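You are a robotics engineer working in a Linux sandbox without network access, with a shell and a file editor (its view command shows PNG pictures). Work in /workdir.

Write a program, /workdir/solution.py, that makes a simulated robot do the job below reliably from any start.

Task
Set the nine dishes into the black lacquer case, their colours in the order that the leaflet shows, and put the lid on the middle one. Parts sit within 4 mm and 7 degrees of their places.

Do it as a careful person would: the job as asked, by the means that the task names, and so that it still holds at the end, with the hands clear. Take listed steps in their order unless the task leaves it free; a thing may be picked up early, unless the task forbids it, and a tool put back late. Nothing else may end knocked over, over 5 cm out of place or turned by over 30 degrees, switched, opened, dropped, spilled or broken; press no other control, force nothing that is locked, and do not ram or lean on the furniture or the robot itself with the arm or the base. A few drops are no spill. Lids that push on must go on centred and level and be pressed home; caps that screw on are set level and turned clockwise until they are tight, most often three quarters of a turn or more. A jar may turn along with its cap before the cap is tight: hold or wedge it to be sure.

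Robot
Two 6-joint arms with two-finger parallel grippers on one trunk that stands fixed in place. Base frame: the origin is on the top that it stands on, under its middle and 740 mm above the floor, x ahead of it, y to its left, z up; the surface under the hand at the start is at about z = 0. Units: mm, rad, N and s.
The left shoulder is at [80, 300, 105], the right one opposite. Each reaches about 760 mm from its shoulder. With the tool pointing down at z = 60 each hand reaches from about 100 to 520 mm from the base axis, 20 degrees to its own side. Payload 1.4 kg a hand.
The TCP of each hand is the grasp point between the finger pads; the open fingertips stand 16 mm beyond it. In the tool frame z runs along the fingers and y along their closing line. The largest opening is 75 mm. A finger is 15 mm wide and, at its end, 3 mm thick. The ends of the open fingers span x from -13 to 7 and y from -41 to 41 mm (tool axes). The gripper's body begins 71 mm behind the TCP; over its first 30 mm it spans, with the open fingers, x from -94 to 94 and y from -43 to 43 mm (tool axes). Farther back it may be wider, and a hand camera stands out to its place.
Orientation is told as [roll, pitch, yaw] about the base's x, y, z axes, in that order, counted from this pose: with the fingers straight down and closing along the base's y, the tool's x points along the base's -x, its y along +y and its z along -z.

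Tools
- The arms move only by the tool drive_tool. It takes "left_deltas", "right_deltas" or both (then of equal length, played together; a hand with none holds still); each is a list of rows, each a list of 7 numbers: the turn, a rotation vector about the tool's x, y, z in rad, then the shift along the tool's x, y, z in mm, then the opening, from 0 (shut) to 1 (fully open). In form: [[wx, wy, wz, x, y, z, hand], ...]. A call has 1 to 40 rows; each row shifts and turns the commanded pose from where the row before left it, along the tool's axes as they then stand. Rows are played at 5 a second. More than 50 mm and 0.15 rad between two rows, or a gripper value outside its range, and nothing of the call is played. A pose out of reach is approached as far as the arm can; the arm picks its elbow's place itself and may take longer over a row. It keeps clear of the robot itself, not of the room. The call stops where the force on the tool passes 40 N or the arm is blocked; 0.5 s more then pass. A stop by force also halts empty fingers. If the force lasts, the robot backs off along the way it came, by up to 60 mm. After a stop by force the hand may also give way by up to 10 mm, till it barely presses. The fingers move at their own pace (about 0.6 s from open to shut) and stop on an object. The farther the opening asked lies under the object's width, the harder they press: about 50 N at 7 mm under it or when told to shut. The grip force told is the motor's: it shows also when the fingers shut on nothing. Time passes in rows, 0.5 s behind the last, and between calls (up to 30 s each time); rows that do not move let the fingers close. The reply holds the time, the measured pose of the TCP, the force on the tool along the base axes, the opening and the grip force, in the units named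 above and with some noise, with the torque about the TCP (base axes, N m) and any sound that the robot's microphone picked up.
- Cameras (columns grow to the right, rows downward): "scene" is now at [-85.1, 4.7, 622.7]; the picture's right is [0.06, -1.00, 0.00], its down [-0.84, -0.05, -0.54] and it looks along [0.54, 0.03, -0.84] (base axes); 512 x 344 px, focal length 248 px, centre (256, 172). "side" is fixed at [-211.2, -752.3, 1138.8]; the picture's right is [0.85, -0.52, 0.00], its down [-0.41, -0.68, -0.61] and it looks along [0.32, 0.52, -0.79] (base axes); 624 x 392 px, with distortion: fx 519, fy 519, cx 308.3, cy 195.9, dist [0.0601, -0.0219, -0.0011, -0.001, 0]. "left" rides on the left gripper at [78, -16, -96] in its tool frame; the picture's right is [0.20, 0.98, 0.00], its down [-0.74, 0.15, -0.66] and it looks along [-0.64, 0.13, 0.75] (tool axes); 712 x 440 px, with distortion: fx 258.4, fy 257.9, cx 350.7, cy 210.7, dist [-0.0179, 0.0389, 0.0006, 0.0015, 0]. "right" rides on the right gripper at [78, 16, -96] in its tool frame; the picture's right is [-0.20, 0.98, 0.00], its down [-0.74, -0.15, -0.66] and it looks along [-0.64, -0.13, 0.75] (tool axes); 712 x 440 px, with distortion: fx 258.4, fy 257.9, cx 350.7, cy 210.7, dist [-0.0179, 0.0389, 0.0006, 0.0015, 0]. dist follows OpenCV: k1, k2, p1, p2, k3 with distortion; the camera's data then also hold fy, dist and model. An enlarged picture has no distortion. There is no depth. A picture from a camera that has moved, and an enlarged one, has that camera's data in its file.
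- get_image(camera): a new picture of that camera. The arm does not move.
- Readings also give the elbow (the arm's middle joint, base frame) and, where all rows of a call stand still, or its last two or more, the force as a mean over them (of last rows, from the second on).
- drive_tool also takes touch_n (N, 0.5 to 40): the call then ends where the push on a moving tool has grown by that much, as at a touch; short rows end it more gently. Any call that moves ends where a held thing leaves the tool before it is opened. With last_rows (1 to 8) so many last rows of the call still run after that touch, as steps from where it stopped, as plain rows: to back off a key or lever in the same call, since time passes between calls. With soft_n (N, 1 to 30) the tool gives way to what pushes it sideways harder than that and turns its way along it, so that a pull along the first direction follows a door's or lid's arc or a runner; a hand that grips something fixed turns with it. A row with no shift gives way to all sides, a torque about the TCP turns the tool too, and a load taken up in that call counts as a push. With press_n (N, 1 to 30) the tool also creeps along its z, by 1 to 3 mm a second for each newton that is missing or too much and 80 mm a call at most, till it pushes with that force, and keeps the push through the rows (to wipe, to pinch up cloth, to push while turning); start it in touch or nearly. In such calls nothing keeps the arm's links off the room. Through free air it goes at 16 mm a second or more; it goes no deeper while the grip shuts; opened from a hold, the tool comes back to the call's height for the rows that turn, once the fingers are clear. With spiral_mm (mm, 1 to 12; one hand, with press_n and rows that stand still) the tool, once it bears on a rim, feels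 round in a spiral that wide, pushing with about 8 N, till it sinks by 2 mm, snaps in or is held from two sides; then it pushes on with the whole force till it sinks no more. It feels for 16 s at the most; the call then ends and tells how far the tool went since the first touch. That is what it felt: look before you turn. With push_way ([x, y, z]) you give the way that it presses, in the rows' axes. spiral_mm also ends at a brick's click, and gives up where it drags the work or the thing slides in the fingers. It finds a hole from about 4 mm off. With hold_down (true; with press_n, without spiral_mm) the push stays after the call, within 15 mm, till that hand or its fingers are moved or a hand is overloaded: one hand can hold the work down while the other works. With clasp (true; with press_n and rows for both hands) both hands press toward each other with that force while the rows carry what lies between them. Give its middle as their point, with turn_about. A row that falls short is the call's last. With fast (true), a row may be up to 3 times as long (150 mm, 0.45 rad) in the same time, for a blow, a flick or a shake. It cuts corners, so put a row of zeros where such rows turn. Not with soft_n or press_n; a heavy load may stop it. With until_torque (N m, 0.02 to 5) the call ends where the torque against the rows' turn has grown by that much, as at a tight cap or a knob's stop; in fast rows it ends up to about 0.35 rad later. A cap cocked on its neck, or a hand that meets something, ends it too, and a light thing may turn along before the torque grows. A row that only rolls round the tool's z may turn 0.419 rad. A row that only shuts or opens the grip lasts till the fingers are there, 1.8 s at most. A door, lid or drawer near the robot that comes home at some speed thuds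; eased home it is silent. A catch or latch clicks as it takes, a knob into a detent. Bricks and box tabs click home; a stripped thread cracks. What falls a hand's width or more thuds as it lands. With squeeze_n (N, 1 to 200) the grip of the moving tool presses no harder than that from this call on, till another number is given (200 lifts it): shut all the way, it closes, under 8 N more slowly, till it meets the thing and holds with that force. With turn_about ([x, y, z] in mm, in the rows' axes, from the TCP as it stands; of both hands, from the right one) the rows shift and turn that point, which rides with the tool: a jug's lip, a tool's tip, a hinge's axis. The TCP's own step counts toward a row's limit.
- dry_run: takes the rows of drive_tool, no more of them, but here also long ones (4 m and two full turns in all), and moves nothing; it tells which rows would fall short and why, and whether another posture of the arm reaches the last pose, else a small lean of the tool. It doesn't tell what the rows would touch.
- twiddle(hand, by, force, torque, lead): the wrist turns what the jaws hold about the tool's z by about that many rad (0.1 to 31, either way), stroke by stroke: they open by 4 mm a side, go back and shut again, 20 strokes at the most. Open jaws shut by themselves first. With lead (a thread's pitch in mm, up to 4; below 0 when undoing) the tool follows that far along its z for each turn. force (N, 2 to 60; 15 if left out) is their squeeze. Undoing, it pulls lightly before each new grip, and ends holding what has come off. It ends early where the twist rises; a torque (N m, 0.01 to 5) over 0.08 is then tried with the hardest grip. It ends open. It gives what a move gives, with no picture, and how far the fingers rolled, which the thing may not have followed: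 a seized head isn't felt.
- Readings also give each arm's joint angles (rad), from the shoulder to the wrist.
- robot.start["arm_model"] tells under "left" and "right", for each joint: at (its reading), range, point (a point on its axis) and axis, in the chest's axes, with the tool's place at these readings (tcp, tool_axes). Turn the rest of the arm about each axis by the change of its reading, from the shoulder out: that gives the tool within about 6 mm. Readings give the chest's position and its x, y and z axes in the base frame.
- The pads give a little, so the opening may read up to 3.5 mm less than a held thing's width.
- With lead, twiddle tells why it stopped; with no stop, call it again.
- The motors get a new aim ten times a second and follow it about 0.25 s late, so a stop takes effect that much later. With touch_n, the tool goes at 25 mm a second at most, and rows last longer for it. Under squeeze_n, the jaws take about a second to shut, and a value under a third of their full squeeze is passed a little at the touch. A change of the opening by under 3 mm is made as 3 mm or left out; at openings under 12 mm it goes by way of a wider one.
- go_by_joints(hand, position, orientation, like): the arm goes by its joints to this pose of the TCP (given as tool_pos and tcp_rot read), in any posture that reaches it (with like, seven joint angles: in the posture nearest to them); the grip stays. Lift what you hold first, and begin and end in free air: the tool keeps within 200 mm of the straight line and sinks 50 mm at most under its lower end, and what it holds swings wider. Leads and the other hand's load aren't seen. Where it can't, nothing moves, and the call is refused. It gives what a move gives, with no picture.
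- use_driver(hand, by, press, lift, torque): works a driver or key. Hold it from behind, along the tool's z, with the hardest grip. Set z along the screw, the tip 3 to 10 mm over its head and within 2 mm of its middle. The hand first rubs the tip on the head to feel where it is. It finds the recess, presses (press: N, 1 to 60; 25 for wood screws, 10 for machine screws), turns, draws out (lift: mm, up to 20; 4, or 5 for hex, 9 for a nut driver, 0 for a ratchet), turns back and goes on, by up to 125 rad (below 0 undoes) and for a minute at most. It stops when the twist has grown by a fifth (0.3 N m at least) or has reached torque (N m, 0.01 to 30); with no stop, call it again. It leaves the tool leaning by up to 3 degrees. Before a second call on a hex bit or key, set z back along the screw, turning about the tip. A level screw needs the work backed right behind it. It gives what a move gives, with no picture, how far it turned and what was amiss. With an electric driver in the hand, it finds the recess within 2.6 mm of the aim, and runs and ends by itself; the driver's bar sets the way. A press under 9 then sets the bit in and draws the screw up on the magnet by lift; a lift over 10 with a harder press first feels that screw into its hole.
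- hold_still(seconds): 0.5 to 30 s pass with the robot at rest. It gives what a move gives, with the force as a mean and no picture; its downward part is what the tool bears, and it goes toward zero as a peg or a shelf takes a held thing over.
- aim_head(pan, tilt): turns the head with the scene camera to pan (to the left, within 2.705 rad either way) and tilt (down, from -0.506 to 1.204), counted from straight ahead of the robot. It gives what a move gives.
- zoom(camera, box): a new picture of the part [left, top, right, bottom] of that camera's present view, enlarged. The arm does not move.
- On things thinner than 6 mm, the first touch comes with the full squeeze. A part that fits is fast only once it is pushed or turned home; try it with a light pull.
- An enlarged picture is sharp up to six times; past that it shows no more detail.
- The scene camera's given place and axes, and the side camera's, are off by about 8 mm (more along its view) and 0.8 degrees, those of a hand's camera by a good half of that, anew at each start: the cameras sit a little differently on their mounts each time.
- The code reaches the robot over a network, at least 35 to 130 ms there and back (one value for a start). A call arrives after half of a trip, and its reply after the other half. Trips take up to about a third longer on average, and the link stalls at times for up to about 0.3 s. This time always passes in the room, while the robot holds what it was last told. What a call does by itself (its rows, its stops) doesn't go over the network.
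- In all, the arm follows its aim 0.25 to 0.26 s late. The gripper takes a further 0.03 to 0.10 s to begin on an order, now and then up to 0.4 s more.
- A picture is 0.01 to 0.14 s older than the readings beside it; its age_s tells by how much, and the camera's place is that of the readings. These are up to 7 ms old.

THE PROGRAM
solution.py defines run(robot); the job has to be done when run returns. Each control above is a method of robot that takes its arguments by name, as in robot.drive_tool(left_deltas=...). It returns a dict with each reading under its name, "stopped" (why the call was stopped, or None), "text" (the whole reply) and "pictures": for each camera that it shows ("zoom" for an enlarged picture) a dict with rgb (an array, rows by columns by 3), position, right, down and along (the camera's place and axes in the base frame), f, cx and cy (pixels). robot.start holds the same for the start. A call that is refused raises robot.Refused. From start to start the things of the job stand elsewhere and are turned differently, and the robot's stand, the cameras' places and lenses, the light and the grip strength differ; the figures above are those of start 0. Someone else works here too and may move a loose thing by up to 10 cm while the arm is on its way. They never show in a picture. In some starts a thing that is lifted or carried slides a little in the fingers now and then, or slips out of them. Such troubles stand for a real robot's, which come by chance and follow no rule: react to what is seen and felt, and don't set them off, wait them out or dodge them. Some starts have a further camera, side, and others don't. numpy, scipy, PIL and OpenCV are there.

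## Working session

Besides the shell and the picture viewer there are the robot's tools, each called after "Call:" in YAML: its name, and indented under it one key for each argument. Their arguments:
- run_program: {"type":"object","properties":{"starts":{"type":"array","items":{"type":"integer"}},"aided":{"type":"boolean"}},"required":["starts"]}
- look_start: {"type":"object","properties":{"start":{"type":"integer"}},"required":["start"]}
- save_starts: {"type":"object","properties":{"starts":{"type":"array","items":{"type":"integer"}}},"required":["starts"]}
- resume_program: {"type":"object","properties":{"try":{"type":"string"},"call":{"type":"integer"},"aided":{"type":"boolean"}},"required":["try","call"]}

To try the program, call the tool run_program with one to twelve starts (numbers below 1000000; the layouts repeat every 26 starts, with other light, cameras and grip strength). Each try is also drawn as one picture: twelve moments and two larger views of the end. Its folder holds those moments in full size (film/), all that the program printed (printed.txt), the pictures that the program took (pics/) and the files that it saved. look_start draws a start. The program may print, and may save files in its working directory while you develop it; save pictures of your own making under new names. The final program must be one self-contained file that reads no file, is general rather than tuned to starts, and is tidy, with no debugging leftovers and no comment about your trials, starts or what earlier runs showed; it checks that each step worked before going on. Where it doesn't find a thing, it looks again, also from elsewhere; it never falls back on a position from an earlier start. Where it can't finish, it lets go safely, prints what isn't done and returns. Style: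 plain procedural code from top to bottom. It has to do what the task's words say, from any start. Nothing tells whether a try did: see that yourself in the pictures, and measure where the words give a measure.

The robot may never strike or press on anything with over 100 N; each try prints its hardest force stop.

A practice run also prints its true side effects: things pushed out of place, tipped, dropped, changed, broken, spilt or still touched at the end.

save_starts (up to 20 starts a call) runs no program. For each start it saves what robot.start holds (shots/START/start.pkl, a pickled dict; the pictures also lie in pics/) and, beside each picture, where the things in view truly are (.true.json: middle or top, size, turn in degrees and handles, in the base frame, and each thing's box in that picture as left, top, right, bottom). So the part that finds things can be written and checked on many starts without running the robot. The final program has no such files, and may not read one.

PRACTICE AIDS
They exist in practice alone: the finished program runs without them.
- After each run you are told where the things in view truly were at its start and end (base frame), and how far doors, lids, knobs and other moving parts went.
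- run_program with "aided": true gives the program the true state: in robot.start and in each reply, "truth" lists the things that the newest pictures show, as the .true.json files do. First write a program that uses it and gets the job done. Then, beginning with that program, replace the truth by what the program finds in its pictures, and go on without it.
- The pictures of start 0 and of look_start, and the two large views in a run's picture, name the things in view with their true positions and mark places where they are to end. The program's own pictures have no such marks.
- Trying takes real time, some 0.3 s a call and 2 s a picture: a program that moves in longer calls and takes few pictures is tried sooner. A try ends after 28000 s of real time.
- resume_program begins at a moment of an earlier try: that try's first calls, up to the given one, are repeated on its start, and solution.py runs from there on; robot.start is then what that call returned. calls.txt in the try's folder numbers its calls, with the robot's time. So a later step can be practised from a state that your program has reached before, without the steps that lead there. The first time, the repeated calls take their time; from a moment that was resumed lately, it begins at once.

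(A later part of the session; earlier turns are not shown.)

```bash
cd /workdir && sed -n 1,420p solution.py
```

```text
"""Set nine dishes into the lacquer case as the leaflet shows, and put the lid on the middle one.

Poses are 4 x 4 matrices, lengths are in mm and angles in rad. A thing's own frame stands on the
middle of its underside; a ring dish's y axis points at its narrow end.
"""
import cv2
import numpy as np
from scipy.ndimage import gaussian_filter1d, maximum_filter
from scipy.optimize import linear_sum_assignment
from scipy.spatial import ConvexHull
from scipy.spatial.transform import Rotation

UP = np.array([0.0, 0.0, 1.0])
EIGHTH = np.pi / 4


# ---------------------------------------------------------------- poses

def turn(vector):
    """The rotation matrix of a rotation vector."""
    return cv2.Rodrigues(np.asarray(vector, float))[0]


def turn_of(matrix):
    """The rotation vector of a rotation matrix or pose."""
    return Rotation.from_matrix(matrix[:3, :3]).as_rotvec()


def frame(place=(0, 0, 0), axes=None):
    pose = np.eye(4)
    pose[:3, 3] = place
    if axes is not None:
        pose[:3, :3] = axes
    return pose


def upright(place, yaw):
    return frame(place, turn([0, 0, yaw]))


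def raised(pose, by):
    return frame([0, 0, by]) @ pose


def inverse(pose):
    return frame(-pose[:3, :3].T @ pose[:3, 3], pose[:3, :3].T)


def carry(pose, points):
    return np.asarray(points) @ pose[:3, :3].T + pose[:3, 3]


def nudged(pose, step):
    """The pose after a shift and a turn along its own axes."""
    return pose @ frame(step[:3], turn(step[3:]))


def step_between(start, end):
    change = inverse(start) @ end
    return np.r_[change[:3, 3], turn_of(change)]


def yaw_of(pose):
    return np.arctan2(pose[1, 0] - pose[0, 1], pose[0, 0] + pose[1, 1])


def lean_of(pose):
    return np.arccos(np.clip(pose[2, 2], -1, 1))


def wrapped(angle, period=2 * np.pi):
    return (angle + period / 2) % period - period / 2


def unit(vector):
    return vector / (np.linalg.norm(vector, axis=-1, keepdims=True) + 1e-12)


# ---------------------------------------------------------------- the shapes of the things

DISH_OUTLINE = np.array([[-40.75, -28.6], [40.75, -28.6], [17.1, 28.6], [-17.1, 28.6]])
DISH_HEIGHT, DISH_WALL, DISH_TAPER = 35.9, 2.8, 2.5
BOWL_RADIUS, BOWL_HEIGHT, BOWL_WALL, BOWL_TAPER = 41.9, 48.0, 2.8, 2.4
CASE_RADIUS, CASE_HEIGHT, CASE_WALL, CASE_FLOOR = 107.6, 18.0, 4.6, 6.0
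RIB_ENDS, RIB_HEIGHT, RIB_WIDTH = (53.0, 106.0), 9.0, 2.7
RING_RADIUS = 74.0
LID_RADIUS, LID_PLUG, LID_TOP, LID_HEIGHT, KNOB_RADIUS = 41.6, 7.0, 12.0, 32.0, 8.0
PAGE_SIZE, PAGE_SLOPE, LEAFLET_DEPTH = np.array([420.0, 297.0]), np.pi / 3, 193.0
PLATE_BACK, PLATE_FRONT, PLATE_SIDE = 25.0, 93.0, 200.0
INLAY = np.array([[14.3, 0], [25.3, -5.2], [34.7, 0], [25.3, 5.2]])
FINGER = {"toe": [6, 0, 16], "tip": [5.9, 2.8, 16], "knee": [6.1, 7.5, -11.1], "shoulder": [6.2, 25.7, -55],
          "heel": [-6.5, 0, 15.9], "back": [-45.2, 0, -36.2], "root": [6, 0, -66], "hip": [-58, 25, -55]}


def octagon(apothem):
    angles = EIGHTH * (np.arange(8) + 0.5)
    return apothem / np.cos(EIGHTH / 2) * np.c_[np.cos(angles), np.sin(angles)]


def at_height(outline, z):
    return np.c_[outline, np.full(len(outline), z)]


def sides_of(outline):
    """The ends and the outward normal of each side of a level, anticlockwise outline."""
    return [(a, b, unit(np.cross(b - a, UP))) for a, b in zip(outline, np.roll(outline, -1, 0))]


def inset(outline, by):
    normals = np.array([normal[:2] for _, _, normal in sides_of(at_height(outline, 0))])
    both = normals + np.roll(normals, 1, 0)
    return outline - by * both / (both * normals).sum(1, keepdims=True)


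def prism(outline, low, high):
    return np.r_[at_height(outline, low), at_height(outline, high)]


def planes_of(points):
    return np.unique(ConvexHull(points).equations.round(6), axis=0)


def blocks_at(shape, pose):
    return [planes @ inverse(pose) for planes in shape["blocks"]]


def edge(a, b, across, face=UP, width=0.0, light=0, weight=1.0, piece=11.0):
    """An edge cut into pieces. It borders the face that lies across from it and looks along face.

    With a width it is the middle of a band of red lacquer; else light tells whether the face is
    lighter (1) or darker (-1) than what lies beside it.
    """
    count = max(1, round(np.linalg.norm(b - a) / piece))
    return [{"a": a + (b - a) * (k + 0.1) / count, "b": a + (b - a) * (k + 0.9) / count, "across": across,
             "face": face, "width": width, "light": light, "weight": weight} for k in range(count)]


def shape_of(pieces, solids, hull):
    """Edges to fit, blocks that hide edges, and the corners of the hull."""
    return {"edges": {key: np.array([piece[key] for piece in pieces], float) for key in pieces[0]},
            "blocks": [planes_of(solid) for solid in solids], "hull": hull}


def dish_shape(outline, height, wall, taper):
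    """A dish with this outline at its rim; its foot is narrower by the taper all round."""
    rim, foot = at_height(outline, height), at_height(inset(outline, taper), 0)
    pieces = []
    for a, b, out in sides_of(at_height(inset(outline, wall / 2), height)):
        pieces += edge(a + 2 * unit(b - a), b - 2 * unit(b - a), -out, width=wall)
    for (a, b, out), (above_a, above_b, _) in zip(sides_of(foot), sides_of(rim)):
        face = unit(out - UP * taper / height)
        pieces += edge(a, b, UP, face, weight=0.5)
        pieces += edge(a, above_a, unit(b - a), face, weight=0.35)
        pieces += edge(b, above_b, unit(a - b), face, weight=0.35)
    solid = np.r_[at_height(inset(outline, taper + 0.4), 0.4), at_height(inset(outline, 0.4), height - 0.4)]
    return shape_of(pieces, [solid], np.r_[foot, rim])


def case_shape():
    pieces, walls = [], []
    for a, b, out in sides_of(at_height(octagon(CASE_RADIUS), CASE_HEIGHT)):
        pieces += edge(a, b, -out, light=-1, weight=0.7)
        pieces += edge(a - CASE_WALL * out, b - CASE_WALL * out, out, weight=0.2)
        top = np.array([a - 0.4 * out, b - 0.4 * out, a - 4 * out, b - 4 * out])
        walls.append(prism(top[:, :2], 0, CASE_HEIGHT - 0.4))
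    for along in unit(at_height(octagon(1), 0)):
        inner, outer = (along * radius + UP * RIB_HEIGHT for radius in RIB_ENDS)
        pieces += edge(inner, outer, np.cross(UP, along), width=RIB_WIDTH)
    return shape_of(pieces, walls, prism(octagon(CASE_RADIUS), 0, CASE_HEIGHT))


def lid_shape():
    pieces = []
    for a, b, out in sides_of(at_height(octagon(LID_RADIUS), LID_TOP)):
        pieces += edge(a, b, -out, light=-1)
    for index in range(8):
        for a, b, out in sides_of(carry(upright([0, 0, 0], index * EIGHTH), at_height(INLAY, LID_TOP))):
            pieces += edge(a, b, -out, light=1, weight=0.6)
    knob = prism(octagon(KNOB_RADIUS + 1), LID_TOP, LID_HEIGHT)
    return shape_of(pieces, [knob], prism(octagon(LID_RADIUS), 0, LID_TOP))


def page_shape():
    """The leaflet's page, lying in its own x-y plane with its top towards y."""
    outline = at_height(PAGE_SIZE * [[-0.5, 0], [0.5, 0], [0.5, 1], [-0.5, 1]], 0)
    pieces = [piece for a, b, out in sides_of(outline) for piece in edge(a, b, -out, light=1, piece=30.0)]
    return shape_of(pieces, [], outline)


def plates_shape():
    """The inner ends of the two dark plates that the arms stand on, in the base frame."""
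    pieces, corners = [], []
    for sign in (-1, 1):
        back, front = (np.array([x, sign * PLATE_SIDE, 3]) for x in (PLATE_BACK, PLATE_FRONT))
        ahead, outward = np.array([1.0, 0, 0]), np.array([0.0, sign, 0])
        pieces += edge(back + 6 * ahead, front - 6 * ahead, outward, light=-1)
        pieces += edge(back + 6 * outward, back + 70 * outward, ahead, light=-1)
        pieces += edge(front + 6 * outward, front + 70 * outward, -ahead, light=-1)
        corners += [back, front]
    return shape_of(pieces, [], np.array(corners))


def finger_corners(sign, opening):
    """The corners of one finger in the tool frame."""
    return {name: np.array([x, sign * (y + opening / 2), z]) for name, (x, y, z) in FINGER.items()}


def fingers_shape(opening):
    """Both fingers as the hand's camera sees them."""
    pieces, solids = [], []
    for sign in (-1, 1):
        at = finger_corners(sign, opening)
        inward, ahead = np.array([0, -sign, 0]), np.array([1.0, 0, 0])
        pieces += edge(at["tip"], at["knee"], inward, ahead, piece=5.0)
        pieces += edge(at["knee"], at["shoulder"], inward, ahead, weight=0.5)
        pieces += edge(at["heel"], at["back"], ahead, inward, weight=0.5)
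        pieces += edge(at["toe"], at["heel"], -UP, inward, piece=4.0)
        pieces += edge(at["toe"], at["tip"], -UP, ahead, weight=2.0)
        solids += [np.array(list(at.values()))]
    return shape_of(pieces, [], np.concatenate(solids)) | {"solids": solids}


def joined(members):
    """One shape made of several, each given with its pose."""
    edges = {key: np.concatenate([carry(pose, shape["edges"][key]) if key in "ab" else
                                  shape["edges"][key] @ pose[:3, :3].T if key in ("across", "face") else
                                  shape["edges"][key] for shape, pose in members]) for key in members[0][0]["edges"]}
    return {"edges": edges, "blocks": [block for shape, pose in members for block in blocks_at(shape, pose)],
            "hull": np.concatenate([carry(pose, shape["hull"]) for shape, pose in members])}


SHAPES = {"ring": dish_shape(DISH_OUTLINE, DISH_HEIGHT, DISH_WALL, DISH_TAPER), "case": case_shape(),
          "bowl": dish_shape(octagon(BOWL_RADIUS), BOWL_HEIGHT, BOWL_WALL, BOWL_TAPER), "lid": lid_shape(),
          "page": page_shape(), "plates": plates_shape()}


# ---------------------------------------------------------------- fitting shapes to pictures

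RIM_TONE = np.array([139.0, 82.0, 64.0])
EDGE_NOISE = 0.45


def view_of(picture, pose=None):
    """A picture made ready for fitting; pose is where its camera is believed to be."""
    if pose is None:
        axes = np.c_[picture["right"], picture["down"], picture["along"]]
        pose = frame(picture["position"], Rotation.from_matrix(axes).as_matrix())
    rgb = picture["rgb"].astype(np.float32)
    gain = np.clip(170 / np.percentile(rgb[::4, ::4, 0], 90), 0.8, 1.8)
    return {"pose": pose, "tone": 16 * np.sqrt(gain * rgb + 2), "rgb": rgb,
            "focal": np.array([picture["f"], picture.get("fy", picture["f"])]),
            "centre": np.array([picture["cx"], picture["cy"]]) - 0.5,
            "dist": picture.get("dist", np.zeros(5)), "blocks": []}


def project(view, points):
    """The pixels of points of the base frame; those behind the camera land far outside."""
    local = carry(inverse(view["pose"]), points)
    x, y = np.moveaxis(np.clip(local[..., :2] / np.maximum(local[..., 2:], 1), -3, 3), -1, 0)
    k1, k2, p1, p2, k3 = view["dist"]
    r = x * x + y * y
    grow = 1 + r * (k1 + r * (k2 + r * k3))
    flat = np.stack([x * grow + 2 * p1 * x * y + p2 * (r + 2 * x * x),
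                     y * grow + 2 * p2 * x * y + p1 * (r + 2 * y * y)], -1)
    return view["centre"] + view["focal"] * flat


def point_under(view, pixel, height):
    """Where the ray of a pixel meets the level plane at that height."""
    ray = view["pose"][:3, :3] @ np.r_[(np.asarray(pixel) - view["centre"]) / view["focal"], 1]
    return view["pose"][:3, 3] + ray * (height - view["pose"][2, 3]) / ray[2]


def in_picture(view, pixels, border=2):
    rows, columns = view["rgb"].shape[:2]
    return np.all((pixels > border) & (pixels < [columns - 1 - border, rows - 1 - border]), -1)


def sample(image, pixels):
    grid = pixels.reshape(len(pixels), -1, 2).astype(np.float32)
    found = cv2.remap(image, grid, None, cv2.INTER_LINEAR, borderMode=cv2.BORDER_REPLICATE)
    return found.reshape(pixels.shape[:-1] + image.shape[2:])


def hidden(eye, points, blocks):
    """Which points lie behind or within one of the convex blocks, each given by its planes."""
    covered = np.zeros(len(points), bool)
    for planes in blocks:
        at_eye = planes[:, :3] @ eye + planes[:, 3]
        rate = (points - eye) @ planes[:, :3].T
        crossing = -at_eye / np.where(np.abs(rate) < 1e-9, 1e-9, rate)
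        enters = np.where(rate < 0, crossing, 0).max(1)
        leaves = np.where(rate >= 0, crossing, 1).min(1)
        covered |= enters < leaves
    return covered


def visible_edges(view, shape, pose):
    """The pieces of a shape's edges that the camera can see."""
    edges, eye = shape["edges"], view["pose"][:3, 3]
    blocks = view["blocks"] + blocks_at(shape, pose)
    seen = np.ones(len(edges["a"]), bool)
    for end in "ab":
        points = carry(pose, edges[end])
        seen &= in_picture(view, project(view, points)) & ~hidden(eye, points, blocks)
    towards = unit(carry(inverse(pose), eye) - edges["a"])
    seen &= (towards * edges["face"]).sum(1) > 0.2
    seen &= np.abs((towards * unit(edges["b"] - edges["a"])).sum(1)) < 0.95
    return {key: value[seen] for key, value in edges.items()}


def likeness(tone):
    """How much a tone looks like red lacquer that faces up, from 0 to 1."""
    r, g, b = np.moveaxis(tone - RIM_TONE, -1, 0)
    light = (r + g + b) / 3
    return np.exp(-0.5 * ((light / np.where(light < 0, 19, 32)) ** 2
                          + ((r - g + 0.6 * np.maximum(light, 0)) / 16) ** 2 + ((g - b) / 12) ** 2))


def edge_profiles(view, edges, pose, reach, spacing):
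    """How well the picture answers each piece of edge at offsets across it, up to reach pixels."""
    middle = (edges["a"] + edges["b"]) / 2
    a, b, m, aside = (project(view, carry(pose, points))
                      for points in (edges["a"], edges["b"], middle, middle + edges["across"]))
    normal = unit(b - a)[:, ::-1] * [1, -1]
    scale = ((aside - m) * normal).sum(1)
    normal *= np.where(scale < 0, -1, 1)[:, None]
    half = np.abs(scale) * edges["width"] / 2
    half = np.where(half > 0, np.maximum(half, 1.0), 0)
    count = int((reach + half.max() + 4) / spacing)
    offsets = np.arange(-count, count + 1) * spacing
    line = m[:, None] + (b - a)[:, None] * np.linspace(-0.5, 0.5, 9)[:, None]
    tone = sample(view["tone"], line[:, None] + (normal[:, None] * offsets[:, None])[:, :, None]).mean(2)
    slope = gaussian_filter1d(tone, 0.7 / spacing, axis=1, order=1) / spacing
    steep = np.linalg.norm(slope, axis=2)
    sharp = steep / (steep + 7)
    like = likeness(tone)

    def shifted(values, by):
        index = np.clip(np.arange(len(offsets)) + np.round(by / spacing)[:, None], 0, len(offsets) - 1)
        return np.take_along_axis(values, index.astype(int), 1)

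    core = np.maximum(half - 1.3, 0)
    within = sum(shifted(like, core * share) for share in (-1, -0.5, 0, 0.5, 1)) / 5
    rough = sum(shifted(sharp, np.maximum(half - 2.2, 0) * share) for share in (-1, 0, 1)) / 3
    outer, inner = (shifted(sharp, side * half) * (1 - 0.5 * shifted(like, side * (half + 1.8))) for side in (-1, 1))
    band = (0.15 + 0.85 * within) * (outer + inner + 2 * np.sqrt(outer * inner)) / 4
    band *= np.where(half[:, None] > 2.2, 1 - 0.6 * rough, 0.9) * 1.5
    rise = slope.sum(2) / (np.sqrt(3) * steep + 1e-6) * edges["light"][:, None]
    step = sharp * np.where(edges["light"][:, None] == 0, 1, np.clip(0.5 + rise, 0.15, 1))
    answer = np.where(half[:, None] > 0, band, step)
    answer *= in_picture(view, m[:, None] + normal[:, None] * offsets[:, None], 0)
    centre = carry(pose, middle)
    motion = np.concatenate([np.broadcast_to(np.eye(3), (len(m), 3, 3)), np.cross(np.eye(3), middle[:, None])], 1)
    moved = project(view, centre[:, None] + 1e-3 * motion @ pose[:3, :3].T)
    jacobian = ((moved - m[:, None]) * normal[:, None]).sum(2) / 1e-3
    return {"offsets": offsets, "answer": answer, "steep": steep, "half": half, "jacobian": jacobian}


def search_step(view, shape, pose, prior, spread, share):
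    """The best step from pose that many starts find; they are drawn from a share of the spread."""
    edges = visible_edges(view, shape, pose)
    if len(edges["a"]) < 6:
        return np.zeros(6)
    probe = edge_profiles(view, edges, pose, 1, 1.0)["jacobian"] * spread
    reach = float(np.clip(2.5 * share * np.median(np.linalg.norm(probe, axis=1)), 4, 60))
    spacing = 0.5 if reach < 14 else 1.0
    found = edge_profiles(view, edges, pose, reach, spacing)
    offsets, jacobian = found["offsets"], found["jacobian"] * spread
    answer = (found["answer"] ** 2 * edges["weight"][:, None]).astype(np.float32)
    home = step_between(pose, prior) / spread
    pieces = np.arange(len(answer))

    def look_up(table, steps):
        index = np.round((steps @ jacobian.T - offsets[0]) / spacing).astype(int)
        return table[pieces, np.clip(index, 0, len(offsets) - 1)]

    def worth(table, steps):
        return look_up(table, steps).sum(1) - 0.06 * ((steps - home) ** 2).sum(1)

    steps = np.random.default_rng(0).normal(size=(4000, 6)) * share
    steps[0] = 0
    widths = [width for width in (6.0, 3.5, 2.0, 1.2) if width < reach / 2.5]
    kept = np.zeros((0, 6))
    for width in widths:
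        span = int(2.5 * width / spacing)
        near = np.lib.stride_tricks.sliding_window_view(np.pad(answer, ((0, 0), (span, span))), 2 * span + 1, 1)
        near = near * np.exp(-0.5 * (np.arange(-span, span + 1) * spacing / width) ** 2).astype(np.float32)
        pull, target = near.max(2), offsets + (near.argmax(2) - span) * spacing
        kept = np.r_[kept, steps[np.argsort(-worth(pull, steps))[:40]]]
        for _ in range(3):
            weight = look_up(pull, kept) / width ** 2
            normal = (weight[:, None] * jacobian.T) @ jacobian + 0.12 * np.eye(6)
            right = (weight * look_up(target, kept)) @ jacobian + 0.12 * home
            kept = np.linalg.solve(normal, right[..., None])[..., 0]
    return kept[np.argmax(worth(pull, kept))] * spread


def edge_misses(view, edges, pose, window):
    """For each edge near its expected place: the jacobian, how far off it lies and how clear it is."""
    found = edge_profiles(view, edges, pose, window + 1, 0.25)
    offsets, steep, half = found["offsets"], found["steep"], found["half"]
    peak = (steep >= np.roll(steep, 1, 1)) & (steep > np.roll(steep, -1, 1))
    fit = np.where(np.abs(offsets) <= window, found["answer"], 0).max(1)
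    pieces = np.arange(len(half))
    misses, weights = [], []
    for side in (-1, 1):
        away = offsets - side * half[:, None]
        merit = np.sqrt(steep) * peak * np.exp(-0.5 * (away / window) ** 2) * (np.abs(away) < 1.5 * window)
        best = np.clip(merit.argmax(1), 1, len(offsets) - 2)
        before, top, after = (steep[pieces, best + shift] for shift in (-1, 0, 1))
        between = np.clip((before - after) / (2 * (before + after) - 4 * top - 1e-6), -1, 1)
        misses.append(away[pieces, best] + 0.25 * between)
        weights.append((merit.max(1) > 0) * (top / (top + 6)) ** 2 * np.clip(fit / 0.35, 0, 1) * edges["weight"]
                       * np.where(half > 0, 1, 0.5))
    return np.tile(found["jacobian"], (2, 1)), np.concatenate(misses), np.concatenate(weights), fit


def spread_of(shift, lean, yaw=None, rise=None):
    """How far a pose may be off along and about its own axes."""
```

```bash
cd /workdir && sed -n 420,860p solution.py
```

```text
    """How far a pose may be off along and about its own axes."""
    return np.array([shift, shift, rise or shift, lean, lean, yaw or lean], float)


def locate(view, shape, prior, spread):
    """Fit a shape to a picture, from a prior pose that may be off by about the spread.

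    Gives the pose, the share of the edges in view that the picture bears out, and the pose's covariance.
    """
    pose = prior
    for share in (1.0, 0.4, 0.15):
        pose = nudged(pose, search_step(view, shape, pose, prior, spread, share))
    for window in (1.8, 1.3, 1.0):
        edges = visible_edges(view, shape, pose)
        if len(edges["a"]) < 6:
            return prior, 0.0, np.diag(spread ** 2)
        jacobian, misses, weights, fit = edge_misses(view, edges, pose, window)
        step, home = np.zeros(6), step_between(pose, prior)
        for _ in range(6):
            weight = weights / (1 + ((misses - jacobian @ step) / (0.4 * window)) ** 2) / EDGE_NOISE ** 2
            normal = (jacobian.T * weight) @ jacobian + np.diag(spread ** -2.0)
            step = np.linalg.solve(normal, jacobian.T @ (weight * misses) + home / spread ** 2)
        pose = nudged(pose, step)
    quality = (np.clip(fit / 0.5, 0, 1) * edges["weight"]).sum() / (edges["weight"].sum() + 2)
    return pose, quality, np.linalg.inv(normal)


# ---------------------------------------------------------------- the arms' geometry

JOINTS = [0, 1, 3, 4, 5, 6]
LEAST_BEND = 0.25
DOWN = np.diag([-1.0, 1.0, -1.0])


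def chain_of(start, side):
    """An arm's joints as lines of the base frame, and its tool's pose, at one set of readings.

    The elbow's range is cut short so that the arm is never quite stretched.
    """
    model = start["arm_model"][side]
    chest = np.array(start["chest position"], float)
    axes = unit(np.array(model["axis"], float)[JOINTS])
    points = np.array(model["point"], float)[JOINTS] + chest
    twists = np.zeros((6, 4, 4))
    twists[:, :3, :3] = np.cross(np.eye(3), axes[:, None])
    twists[:, :3, 3] = np.cross(points, axes)
    tool_axes = Rotation.from_matrix(np.array(model["tool_axes"]).T).as_matrix()
    at, ranges = np.array(model["at"])[JOINTS], np.array(model["range"])[JOINTS]
    upper_arm, forearm = unit(np.diff(points[1:4], axis=0))
    ranges[2, 0] = at[2] - np.arccos(upper_arm @ forearm) + LEAST_BEND
    return {"at": at, "range": ranges, "axes": axes, "points": points, "twists": twists,
            "tool": frame(np.array(model["tcp"]) + chest, tool_axes)}


def links_at(chain, joints):
    """How far each link has moved at these joint angles, which may come as a stack."""
    moved, links = np.eye(4), []
    for twist, angle in zip(chain["twists"], np.moveaxis(joints - chain["at"], -1, 0)[..., None, None]):
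        moved = moved @ (np.eye(4) + np.sin(angle) * twist + (1 - np.cos(angle)) * (twist @ twist))
        links.append(moved)
    return np.stack(links, -3)


def tool_at(chain, joints):
    return links_at(chain, joints)[..., -1, :, :] @ chain["tool"]


def jacobian_at(chain, joints):
    """The tool's pose, and its shift and turn in the base frame for a turn of each joint."""
    links = links_at(chain, joints)
    tool = links[..., -1, :, :] @ chain["tool"]
    axes = (links[..., :3, :3] @ chain["axes"][..., None])[..., 0]
    points = (links[..., :3, :3] @ chain["points"][..., None])[..., 0] + links[..., :3, 3]
    columns = np.concatenate([np.cross(axes, tool[..., None, :3, 3] - points), axes], -1)
    return tool, np.swapaxes(columns, -1, -2)


def joints_for(chain, poses):
    """The joint angles that put the tool at each pose; not numbers where it is out of reach."""
    wrist = poses[..., :3, 3] - 44 * poses[..., :3, 0] - 166 * poses[..., :3, 2] - chain["points"][0]
    bearing = np.arctan2(wrist[..., 1], wrist[..., 0])
    yaw = np.arctan2(-poses[..., 0, 1], poses[..., 1, 1])
    joints = np.zeros(bearing.shape + (6,)) + [0, 0.7, 1.4, 1.0, np.pi / 2, 0]
    joints[..., 0] = bearing * np.sign(chain["axes"][0, 2])
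    joints[..., 5] = wrapped(yaw - bearing) * np.sign(chain["axes"][5, 2])
    lever = np.array([1, 1, 1, 200, 200, 200])
    for _ in range(16):
        tool, jacobian = jacobian_at(chain, joints)
        twist = np.cross(tool[..., :3, :3], poses[..., :3, :3], axis=-2).sum(-1) / 2
        miss = np.concatenate([poses[..., :3, 3] - tool[..., :3, 3], twist], -1) * lever
        if np.abs(miss).max() < 0.01:
            break
        rows = np.swapaxes(jacobian, -1, -2) * lever
        step = np.linalg.solve(rows @ np.swapaxes(rows, -1, -2) + 20 * np.eye(6), rows @ miss[..., None])[..., 0]
        joints += step / np.maximum(1, np.abs(step).max(-1, keepdims=True) / 0.4)
    return np.where(np.abs(miss).max(-1, keepdims=True) < 0.1, joints, np.nan)


def leeway(chain, joints):
    """How far the joints stay from the ends of their ranges."""
    room = np.minimum(joints - chain["range"][:, 0], chain["range"][:, 1] - joints).min(-1)
    return np.nan_to_num(room, nan=-1.0)


def within_range(chain, joints):
    return np.clip(joints, chain["range"][:, 0] + 0.005, chain["range"][:, 1] - 0.005)


def pointing_down(place, yaw, tilt=0.0):
    """A tool pose with the fingers down; a tilt leans the hand towards its camera."""
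    return frame(place, turn([0, 0, yaw]) @ DOWN @ turn([0, -tilt, 0]))


def read_pose(reply, side):
    return frame(reply[side + "_tool_pos"], Rotation.from_euler("xyz", reply[side + "_tcp_rot"]).as_matrix() @ DOWN)


# ---------------------------------------------------------------- moving the arms

FRICTION = np.array([0.005, 0.017, 0.009, 0.010, 0.011, 0.007])
INNER_RADIUS, CARRY_HEIGHT = 260.0, 72.0
HAND_CORNERS = np.array([[x, y, z] for x in (-94, -47, 0, 47, 94) for y in (-43, 43) for z in (-71, -101)]
                        + [[105, y, z] for y in (-40, 40) for z in (-85, -125)]
                        + [[x, y, -200] for x in (-50, 80) for y in (-45, 45)], float)


def arm_of(robot, side):
    """All that is kept about an arm. Its errors are six joint offsets and a shift of its foot."""
    chain, pose = chain_of(robot.start, side), read_pose(robot.start, side)
    joints = joints_for(chain, pose)
    return {"robot": robot, "side": side, "chain": chain, "joints": joints, "aim": joints, "sent": pose,
            "lead": np.array([-FRICTION, FRICTION]), "hand": 1.0, "opening": robot.start[side + "_opening"],
            "errors": np.zeros(9), "doubt": np.diag(np.r_[0.02, 0.02, 0.02, 0.04, 0.04, 0.05, 7, 7, 2] ** 2),
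            "mount": inverse(pose) @ view_of(robot.start["pictures"][side])["pose"], "adrift": False,
            "held": None, "hold": None, "grip": None, "obstacles": []}


def tool_of(arm, joints=None, errors=None):
    """Where the tool truly is at these readings, as far as the arm's errors are known."""
    errors = arm["errors"] if errors is None else errors
    return frame(errors[6:]) @ tool_at(arm["chain"], (arm["joints"] if joints is None else joints) + errors[:6])


def readings_for(arm, poses):
    return joints_for(arm["chain"], frame(-arm["errors"][6:]) @ poses) - arm["errors"][:6]


def learn_errors(arm, seen, known):
    """Refine the arm's errors from a thing that its camera has seen at another pose than is known."""
    in_tool = inverse(tool_of(arm)) @ seen
    effect = np.array([step_between(seen, tool_of(arm, errors=arm["errors"] + change) @ in_tool)
                       for change in 1e-4 * np.eye(9)]).T / 1e-4
    miss = step_between(seen, known)
    spread = effect @ arm["doubt"] @ effect.T + np.diag(np.r_[2.5, 2.5, 2.5, 0.02, 0.02, 0.015] ** 2)
    if miss @ np.linalg.solve(spread, miss) < 30:
        gain = arm["doubt"] @ effect.T @ np.linalg.inv(spread)
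        arm["errors"] = arm["errors"] + gain @ miss
        arm["doubt"] = arm["doubt"] - gain @ effect @ arm["doubt"]
    return tool_of(arm) @ in_tool


def clearance(arm, tools):
    """How far the hand keeps from the tall things round it, at each of these tool poses."""
    corners = HAND_CORNERS @ np.swapaxes(tools[..., :3, :3], -1, -2) + tools[..., None, :3, 3]
    gaps = [(corners @ planes[:, :3].T + planes[:, 3]).max(-1).min(-1) for planes in arm["obstacles"]]
    return np.min(gaps + [np.full(tools.shape[:-2], 100.0)], 0)


def take_readings(arm, reply):
    joints = joints_for(arm["chain"], read_pose(reply, arm["side"]))
    arm["joints"] = np.where(np.isnan(joints), np.array(reply[arm["side"] + "_joint angles"])[JOINTS], joints)
    arm["opening"] = reply[arm["side"] + "_opening"]


def rows_through(arm, poses):
    """The rows that lead from the commanded pose through these."""
    steps = [step_between(before, after) for before, after in zip([arm["sent"], *poses], poses)]
    return [[*step[3:].tolist(), *step[:3].tolist(), arm["hand"]] for step in steps]


def send(arm, aims, **options):
    """Drive through these joint aims; tells whether all of them were played in full."""
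    poses = [arm["sent"]]
    for pose in tool_at(arm["chain"], np.array(aims)):
        before, step = poses[-1], step_between(poses[-1], pose)
        count = int(max(np.linalg.norm(step[:3]) / 48, np.linalg.norm(step[3:]) / 0.145)) + 1
        poses += [nudged(before, step * (index + 1) / count) for index in range(count)]
    rows = rows_through(arm, poses[1:])
    arm["aim"], arm["sent"] = aims[-1], poses[-1]
    for first in range(0, len(rows), 40):
        reply = arm["robot"].drive_tool(**{arm["side"] + "_deltas": rows[first:first + 40]}, **options)
        take_readings(arm, reply)
        if reply["stopped"] or "out of reach" in reply["text"]:
            arm["aim"], arm["sent"], arm["adrift"] = arm["joints"], read_pose(reply, arm["side"]), True
            if not reply["stopped"]:
                regain_aim(arm)
            return False
    return True


def regain_aim(arm):
    """After a stop the commanded pose is not known; a small move by the joints sets it anew."""
    pose = tool_at(arm["chain"], arm["joints"])
    angles = Rotation.from_matrix(pose[:3, :3] @ DOWN).as_euler("xyz")
    try:
        reply = arm["robot"].go_by_joints(hand=arm["side"], position=pose[:3, 3].tolist(), orientation=angles.tolist(),
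                                          like=np.insert(arm["joints"], 2, 0).tolist())
    except arm["robot"].Refused:
        return
    arm["aim"], arm["sent"], arm["adrift"] = arm["joints"], pose, bool(reply["stopped"])
    take_readings(arm, reply)


def follow(arm, path, free=True):
    """Take the joints along a path. Each is aimed ahead by the lead that its friction asks for."""
    aims, aim, last, way = [], arm["aim"], arm["joints"], np.zeros(6, int)
    moved = np.zeros(6, bool)
    for joints in path:
        moving = np.abs(joints - last) > 0.0015
        way = np.where(moving, joints > last, way)
        last = np.where(moving, joints, last)
        moved |= moving
        aim = np.where(moved, joints + arm["lead"][way, np.arange(6)], aim)
        aims.append(within_range(arm["chain"], aim))
    played = send(arm, aims)
    if played and free:
        arm["lead"][way, np.arange(6)] += 0.4 * moved * np.clip(path[-1] - arm["joints"], -0.008, 0.008)
    return played


def eased(length, pace):
    """The shares of a way at which its rows end, with a soft start and stop."""
    count = int(1.5 * length / pace) + 2
    share = np.arange(1, count + 1) / count
    return share * share * (3 - 2 * share)


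def glide(arm, goal, pace=8.0, free=True):
    """Move the tool along a straight line, by at most pace mm a row."""
    start = tool_of(arm)
    step = step_between(start, goal)
    shares = eased(max(np.linalg.norm(step[:3]), 200 * np.linalg.norm(step[3:])), pace)
    path = readings_for(arm, np.array([nudged(start, step * share) for share in shares]))
    return leeway(arm["chain"], path).min() > -0.02 and follow(arm, path, free)


def towards_foot(arm, tool):
    return unit((arm["chain"]["points"][0] - tool[:3, 3]) * [1, 1, 0])


def headroom(arm):
    """How far the fingers, or what they hold, are above the height at which they pass over the dishes."""
    tool = tool_of(arm)
    return ((tool @ inverse(arm["grip"]))[2, 3] if arm["held"] else tool[2, 3] - 24) - CARRY_HEIGHT


def lift_clear(arm):
    """Raise the hand over the dishes, drawing it in if the arm is stretched; tells whether it is up there."""
    for share, inward in ((1, 0), (0.6, 0), (1, 12), (1, 30)):
        if headroom(arm) < -10:
            tool = tool_of(arm)
            glide(arm, frame(inward * towards_foot(arm, tool) - share * headroom(arm) * UP) @ tool, 10.0)
    return headroom(arm) >= -10


def way_across(arm, start, goal, shares, bulge):
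    """Tool poses from start to goal: straight but for a bulge, round the arm's foot and within the wrist's range."""
    foot = arm["chain"]["points"][0, :2]
    ends = np.array([start[:2, 3], goal[:2, 3]]) - foot
    bearings, radii = np.arctan2(ends[:, 1], ends[:, 0]), np.linalg.norm(ends, axis=1)
    yaws = bearings + wrapped(np.array([yaw_of(pose[:3, :3] @ DOWN) for pose in (start, goal)]) - bearings)
    first, last = (turn([0, 0, -yaw]) @ pose[:3, :3] for yaw, pose in zip(yaws, (start, goal)))
    lean = turn_of(last @ first.T)
    poses = []
    for share in shares:
        bearing, radius, roll, height = (a + (b - a) * share for a, b in
                                         (bearings, radii, yaws - bearings, (start[2, 3], goal[2, 3])))
        sweep = bearings[1] - bearings[0] + 1e-9
        chord = radii.prod() * np.sin(sweep) / (radii @ np.sin([sweep * share, sweep * (1 - share)]))
        radius = max(min(radius, chord), min(radius, INNER_RADIUS)) if abs(sweep) < 3 else radius
        radius += bulge * np.sin(np.pi * share)
        place = np.r_[foot + radius * np.array([np.cos(bearing), np.sin(bearing)]), height]
        poses.append(frame(place, turn([0, 0, bearing + roll]) @ turn(lean * share) @ first))
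    return np.array(poses)


def best_way(arm, start, goal):
    """The room that the best way across leaves to the tall things and to the joints' ends, and that way's bulge."""
    ways = []
    for bulge in (0, -30, 30, -70, 70):
        poses = way_across(arm, start, goal, np.linspace(0, 1, 17), bulge)
        room = min(clearance(arm, poses).min(), 500 * (leeway(arm["chain"], readings_for(arm, poses)).min() + 0.04), 20)
        ways.append((room - abs(bulge) / 30, bulge))
    return max(ways)


def swing(arm, goal):
    """Raise the tool and move it across to another raised pose; tells whether it got there."""
    if not lift_clear(arm):
        return False
    start = tool_of(arm)
    bulge = best_way(arm, start, goal)[1]
    rough = way_across(arm, start, goal, np.linspace(0, 1, 13), bulge)
    steps = np.array([step_between(a, b) for a, b in zip(rough, rough[1:])])
    length = 12 * max(np.linalg.norm(steps[:, :3], axis=1).max(), 300 * np.linalg.norm(steps[:, 3:], axis=1).max())
    path = readings_for(arm, way_across(arm, start, goal, eased(length, 24.0 if arm["held"] else 34.0), bulge))
    return leeway(arm["chain"], path).min() > -0.05 and follow(arm, path)


def can_reach(arm, tool):
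    """Whether a dry run finds the way across and down to a tool pose free, also a little nearer to the arm's foot."""
    low = frame(7 * towards_foot(arm, tool) - 4 * UP) @ tool
    start, high = tool_of(arm), raised(low, 70)
    way = way_across(arm, start, high, np.linspace(0.1, 1, 10), best_way(arm, start, high)[1])
    path = readings_for(arm, np.r_[way, [low]])
    if np.isnan(path).any():
        return False
    rows = rows_through(arm, tool_at(arm["chain"], within_range(arm["chain"], path)))
    return "fall short" not in arm["robot"].dry_run(**{arm["side"] + "_deltas": rows})["text"]


def set_fingers(arm, opening, squeeze=None):
    arm["hand"] = float(np.clip(opening / 75, 0, 1))
    send(arm, [arm["aim"]] * 5, **({"squeeze_n": squeeze} if squeeze else {}))


def aside(arm, bearing, radius, tilt):
    """A raised tool pose at a distance from the arm's foot; the bearing counts from ahead to the arm's own side."""
    bearing *= 1 if arm["side"] == "left" else -1
    place = arm["chain"]["points"][0] * [1, 1, 0] + [radius * np.cos(bearing), radius * np.sin(bearing), 135]
    return pointing_down(place, bearing, tilt)


def park(arm):
    """Take the empty hand out of the way and out of the scene camera's sight."""
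    goal = aside(arm, 1.9, 350, 0.3)
    if np.linalg.norm(tool_of(arm)[:3, 3] - goal[:3, 3]) > 40:
        lift_clear(arm)
        arm["hand"] = 1.0
        swing(arm, goal)
    if arm["adrift"]:
        regain_aim(arm)


# ---------------------------------------------------------------- finding things anywhere in a picture

PLAN_STEP, PLAN_REACH = 1.25, 300.0
FOOD_HEIGHT = 22.0


def plan_of(view, centre, height):
    """The picture as seen from straight above on a level plane: slopes along x and y, and lacquer nearby."""
    steps = np.arange(-PLAN_REACH, PLAN_REACH, PLAN_STEP)
    points = np.stack(np.meshgrid(centre[0] + steps, centre[1] + steps, [height], indexing="ij"), -1)[:, :, 0]
    pixels = project(view, points)
    tone = sample(view["tone"], pixels)
    smooth = cv2.GaussianBlur(tone, (0, 0), 0.7)
    smooth[~in_picture(view, pixels)] = np.nan
    return *np.nan_to_num(np.gradient(smooth, axis=(0, 1))), maximum_filter(likeness(tone), 3)


def edge_map(plan, direction, band, light):
    """Where the plan shows an edge that faces in this direction, on a grid of half its fineness."""
    along_x, along_y, lacquer = plan
    across = along_x * np.float32(np.cos(direction)) + along_y * np.float32(np.sin(direction))
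    lengthwise = along_y * np.float32(np.cos(direction)) - along_x * np.float32(np.sin(direction))
    steep = light * across.sum(2) if light else np.abs(across).sum(2)
    steep = np.maximum(steep - 1.5 * np.abs(lengthwise).sum(2), 0)
    answer = steep / (steep + 14) * (lacquer if band else 1)
    return cv2.blur(cv2.dilate(answer.astype(np.float32), np.ones((4, 4))), (3, 3))[::2, ::2]


def likely_poses(view, shape, centre, period, count):
    """The upright poses round a centre, at its height, in which a shape's level edges fit best."""
    edges = shape["edges"]
    middles = (edges["a"] + edges["b"]) / 2
    level = np.flatnonzero((edges["face"][:, 2] > 0.9) & (edges["weight"] > 0.5))
    plans = {height: plan_of(view, centre, centre[2] + height) for height in np.unique(middles[level, 2].round())}
    yaws, size, margin = np.arange(0, period - 0.01, EIGHTH / 6), round(PLAN_REACH / PLAN_STEP), 50
    maps, scores = {}, np.zeros((len(yaws), size, size), np.float32)
    for score, yaw in zip(scores, yaws):
        shifts = margin + np.round(carry(upright([0, 0, 0], yaw), middles) / (2 * PLAN_STEP)).astype(int)
        for piece in level:
            across, light = edges["across"][piece], edges["light"][piece]
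            sector = round((np.arctan2(across[1], across[0]) + yaw) / (EIGHTH / 3)) % (24 if light else 12)
            key = (middles[piece, 2].round(), sector, edges["width"][piece] > 0, light)
            if key not in maps:
                maps[key] = np.pad(edge_map(plans[key[0]], sector * EIGHTH / 3, *key[2:]), margin)
            score += maps[key][shifts[piece, 0]:, shifts[piece, 1]:][:size, :size] / len(level)
    peaks = np.argwhere((scores == maximum_filter(scores, (min(7, len(yaws)), 13, 13), mode="wrap")) & (scores > 0.15))
    peaks = peaks[np.argsort(-scores[tuple(peaks.T)])[:count]]
    return [upright(centre + np.r_[2 * PLAN_STEP * peak[1:] - PLAN_REACH, 0], yaws[peak[0]]) for peak in peaks]


def slid_to(view, pose, height):
    """The pose, slid along the line of sight to a height; a far thing's size tells its distance poorly."""
    ray = pose[:3, 3] - view["pose"][:3, 3]
    return frame(ray * (height - pose[2, 3]) / ray[2]) @ pose


def tint_of(rgb):
    """A colour as redness, yellowness and lightness."""
    r, g, b = np.log(np.asarray(rgb) + 12)
    return np.array([r - g, 0.7 * (g - b), (0.4 * r + 0.5 * g + 0.1 * b) / 2])


def food_tint(view, kind, pose):
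    """The colour of what shows inside a dish, or of the lid's top."""
    inside = {"ring": inset(DISH_OUTLINE, 7), "bowl": octagon(28), "lid": octagon(38)}[kind]
    grid = np.stack(np.meshgrid(*[np.arange(-40, 41, 2.0)] * 2, [0]), -1).reshape(-1, 3)
    rim = SHAPES[kind]["hull"][:, 2].max()
    food = grid + UP * min(rim, FOOD_HEIGHT)
    eye = carry(inverse(pose), view["pose"][:3, 3])
    opening = food + (eye - food) * (rim - food[0, 2]) / (eye[2] - food[0, 2])
    pixels = project(view, carry(pose, food))
    shows = ~hidden(view["pose"][:3, 3], carry(pose, food), view["blocks"]) & in_picture(view, pixels)
    for a, _, out in sides_of(at_height(inside, 0)):
        shows &= ((food - a) @ out < 0) & ((opening - a) @ out < 2)
    if shows.sum() < 12:
        return None
    return tint_of(np.median(sample(view["rgb"], pixels[shows]), 0))


def page_at(x, y, yaw):
    return upright([x, y, 6], yaw - np.pi / 2) @ frame(axes=turn([PAGE_SLOPE, 0, 0]))


def find_page(view):
    """The pose of the leaflet's page, a pale rectangle that leans back; None if it does not show."""
    edges = SHAPES["page"]["edges"]
    points = (edges["a"] + edges["b"])[:, None] / 2 + edges["across"][:, None] * [[9], [-9]]
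    places = np.stack(np.meshgrid(np.arange(300, 700, 10.0), np.arange(-400, 401, 10.0), [0]), -1).reshape(-1, 1, 1, 3)
    guesses = []
    for yaw in np.arange(-0.5, 0.51, 0.05):
        pale = sample(view["tone"][..., 2], project(view, carry(page_at(0, 0, yaw), points) + places))
        contrast = np.clip(pale[..., 0] - pale[..., 1], -20, 30).mean(1)
        guesses.append((contrast.max(), *places[contrast.argmax(), 0, 0, :2], yaw))
    pose, quality, _ = locate(view, SHAPES["page"], page_at(*max(guesses)[1:]), spread_of(7, 0.02))
    return pose if quality > 0.7 else None
```

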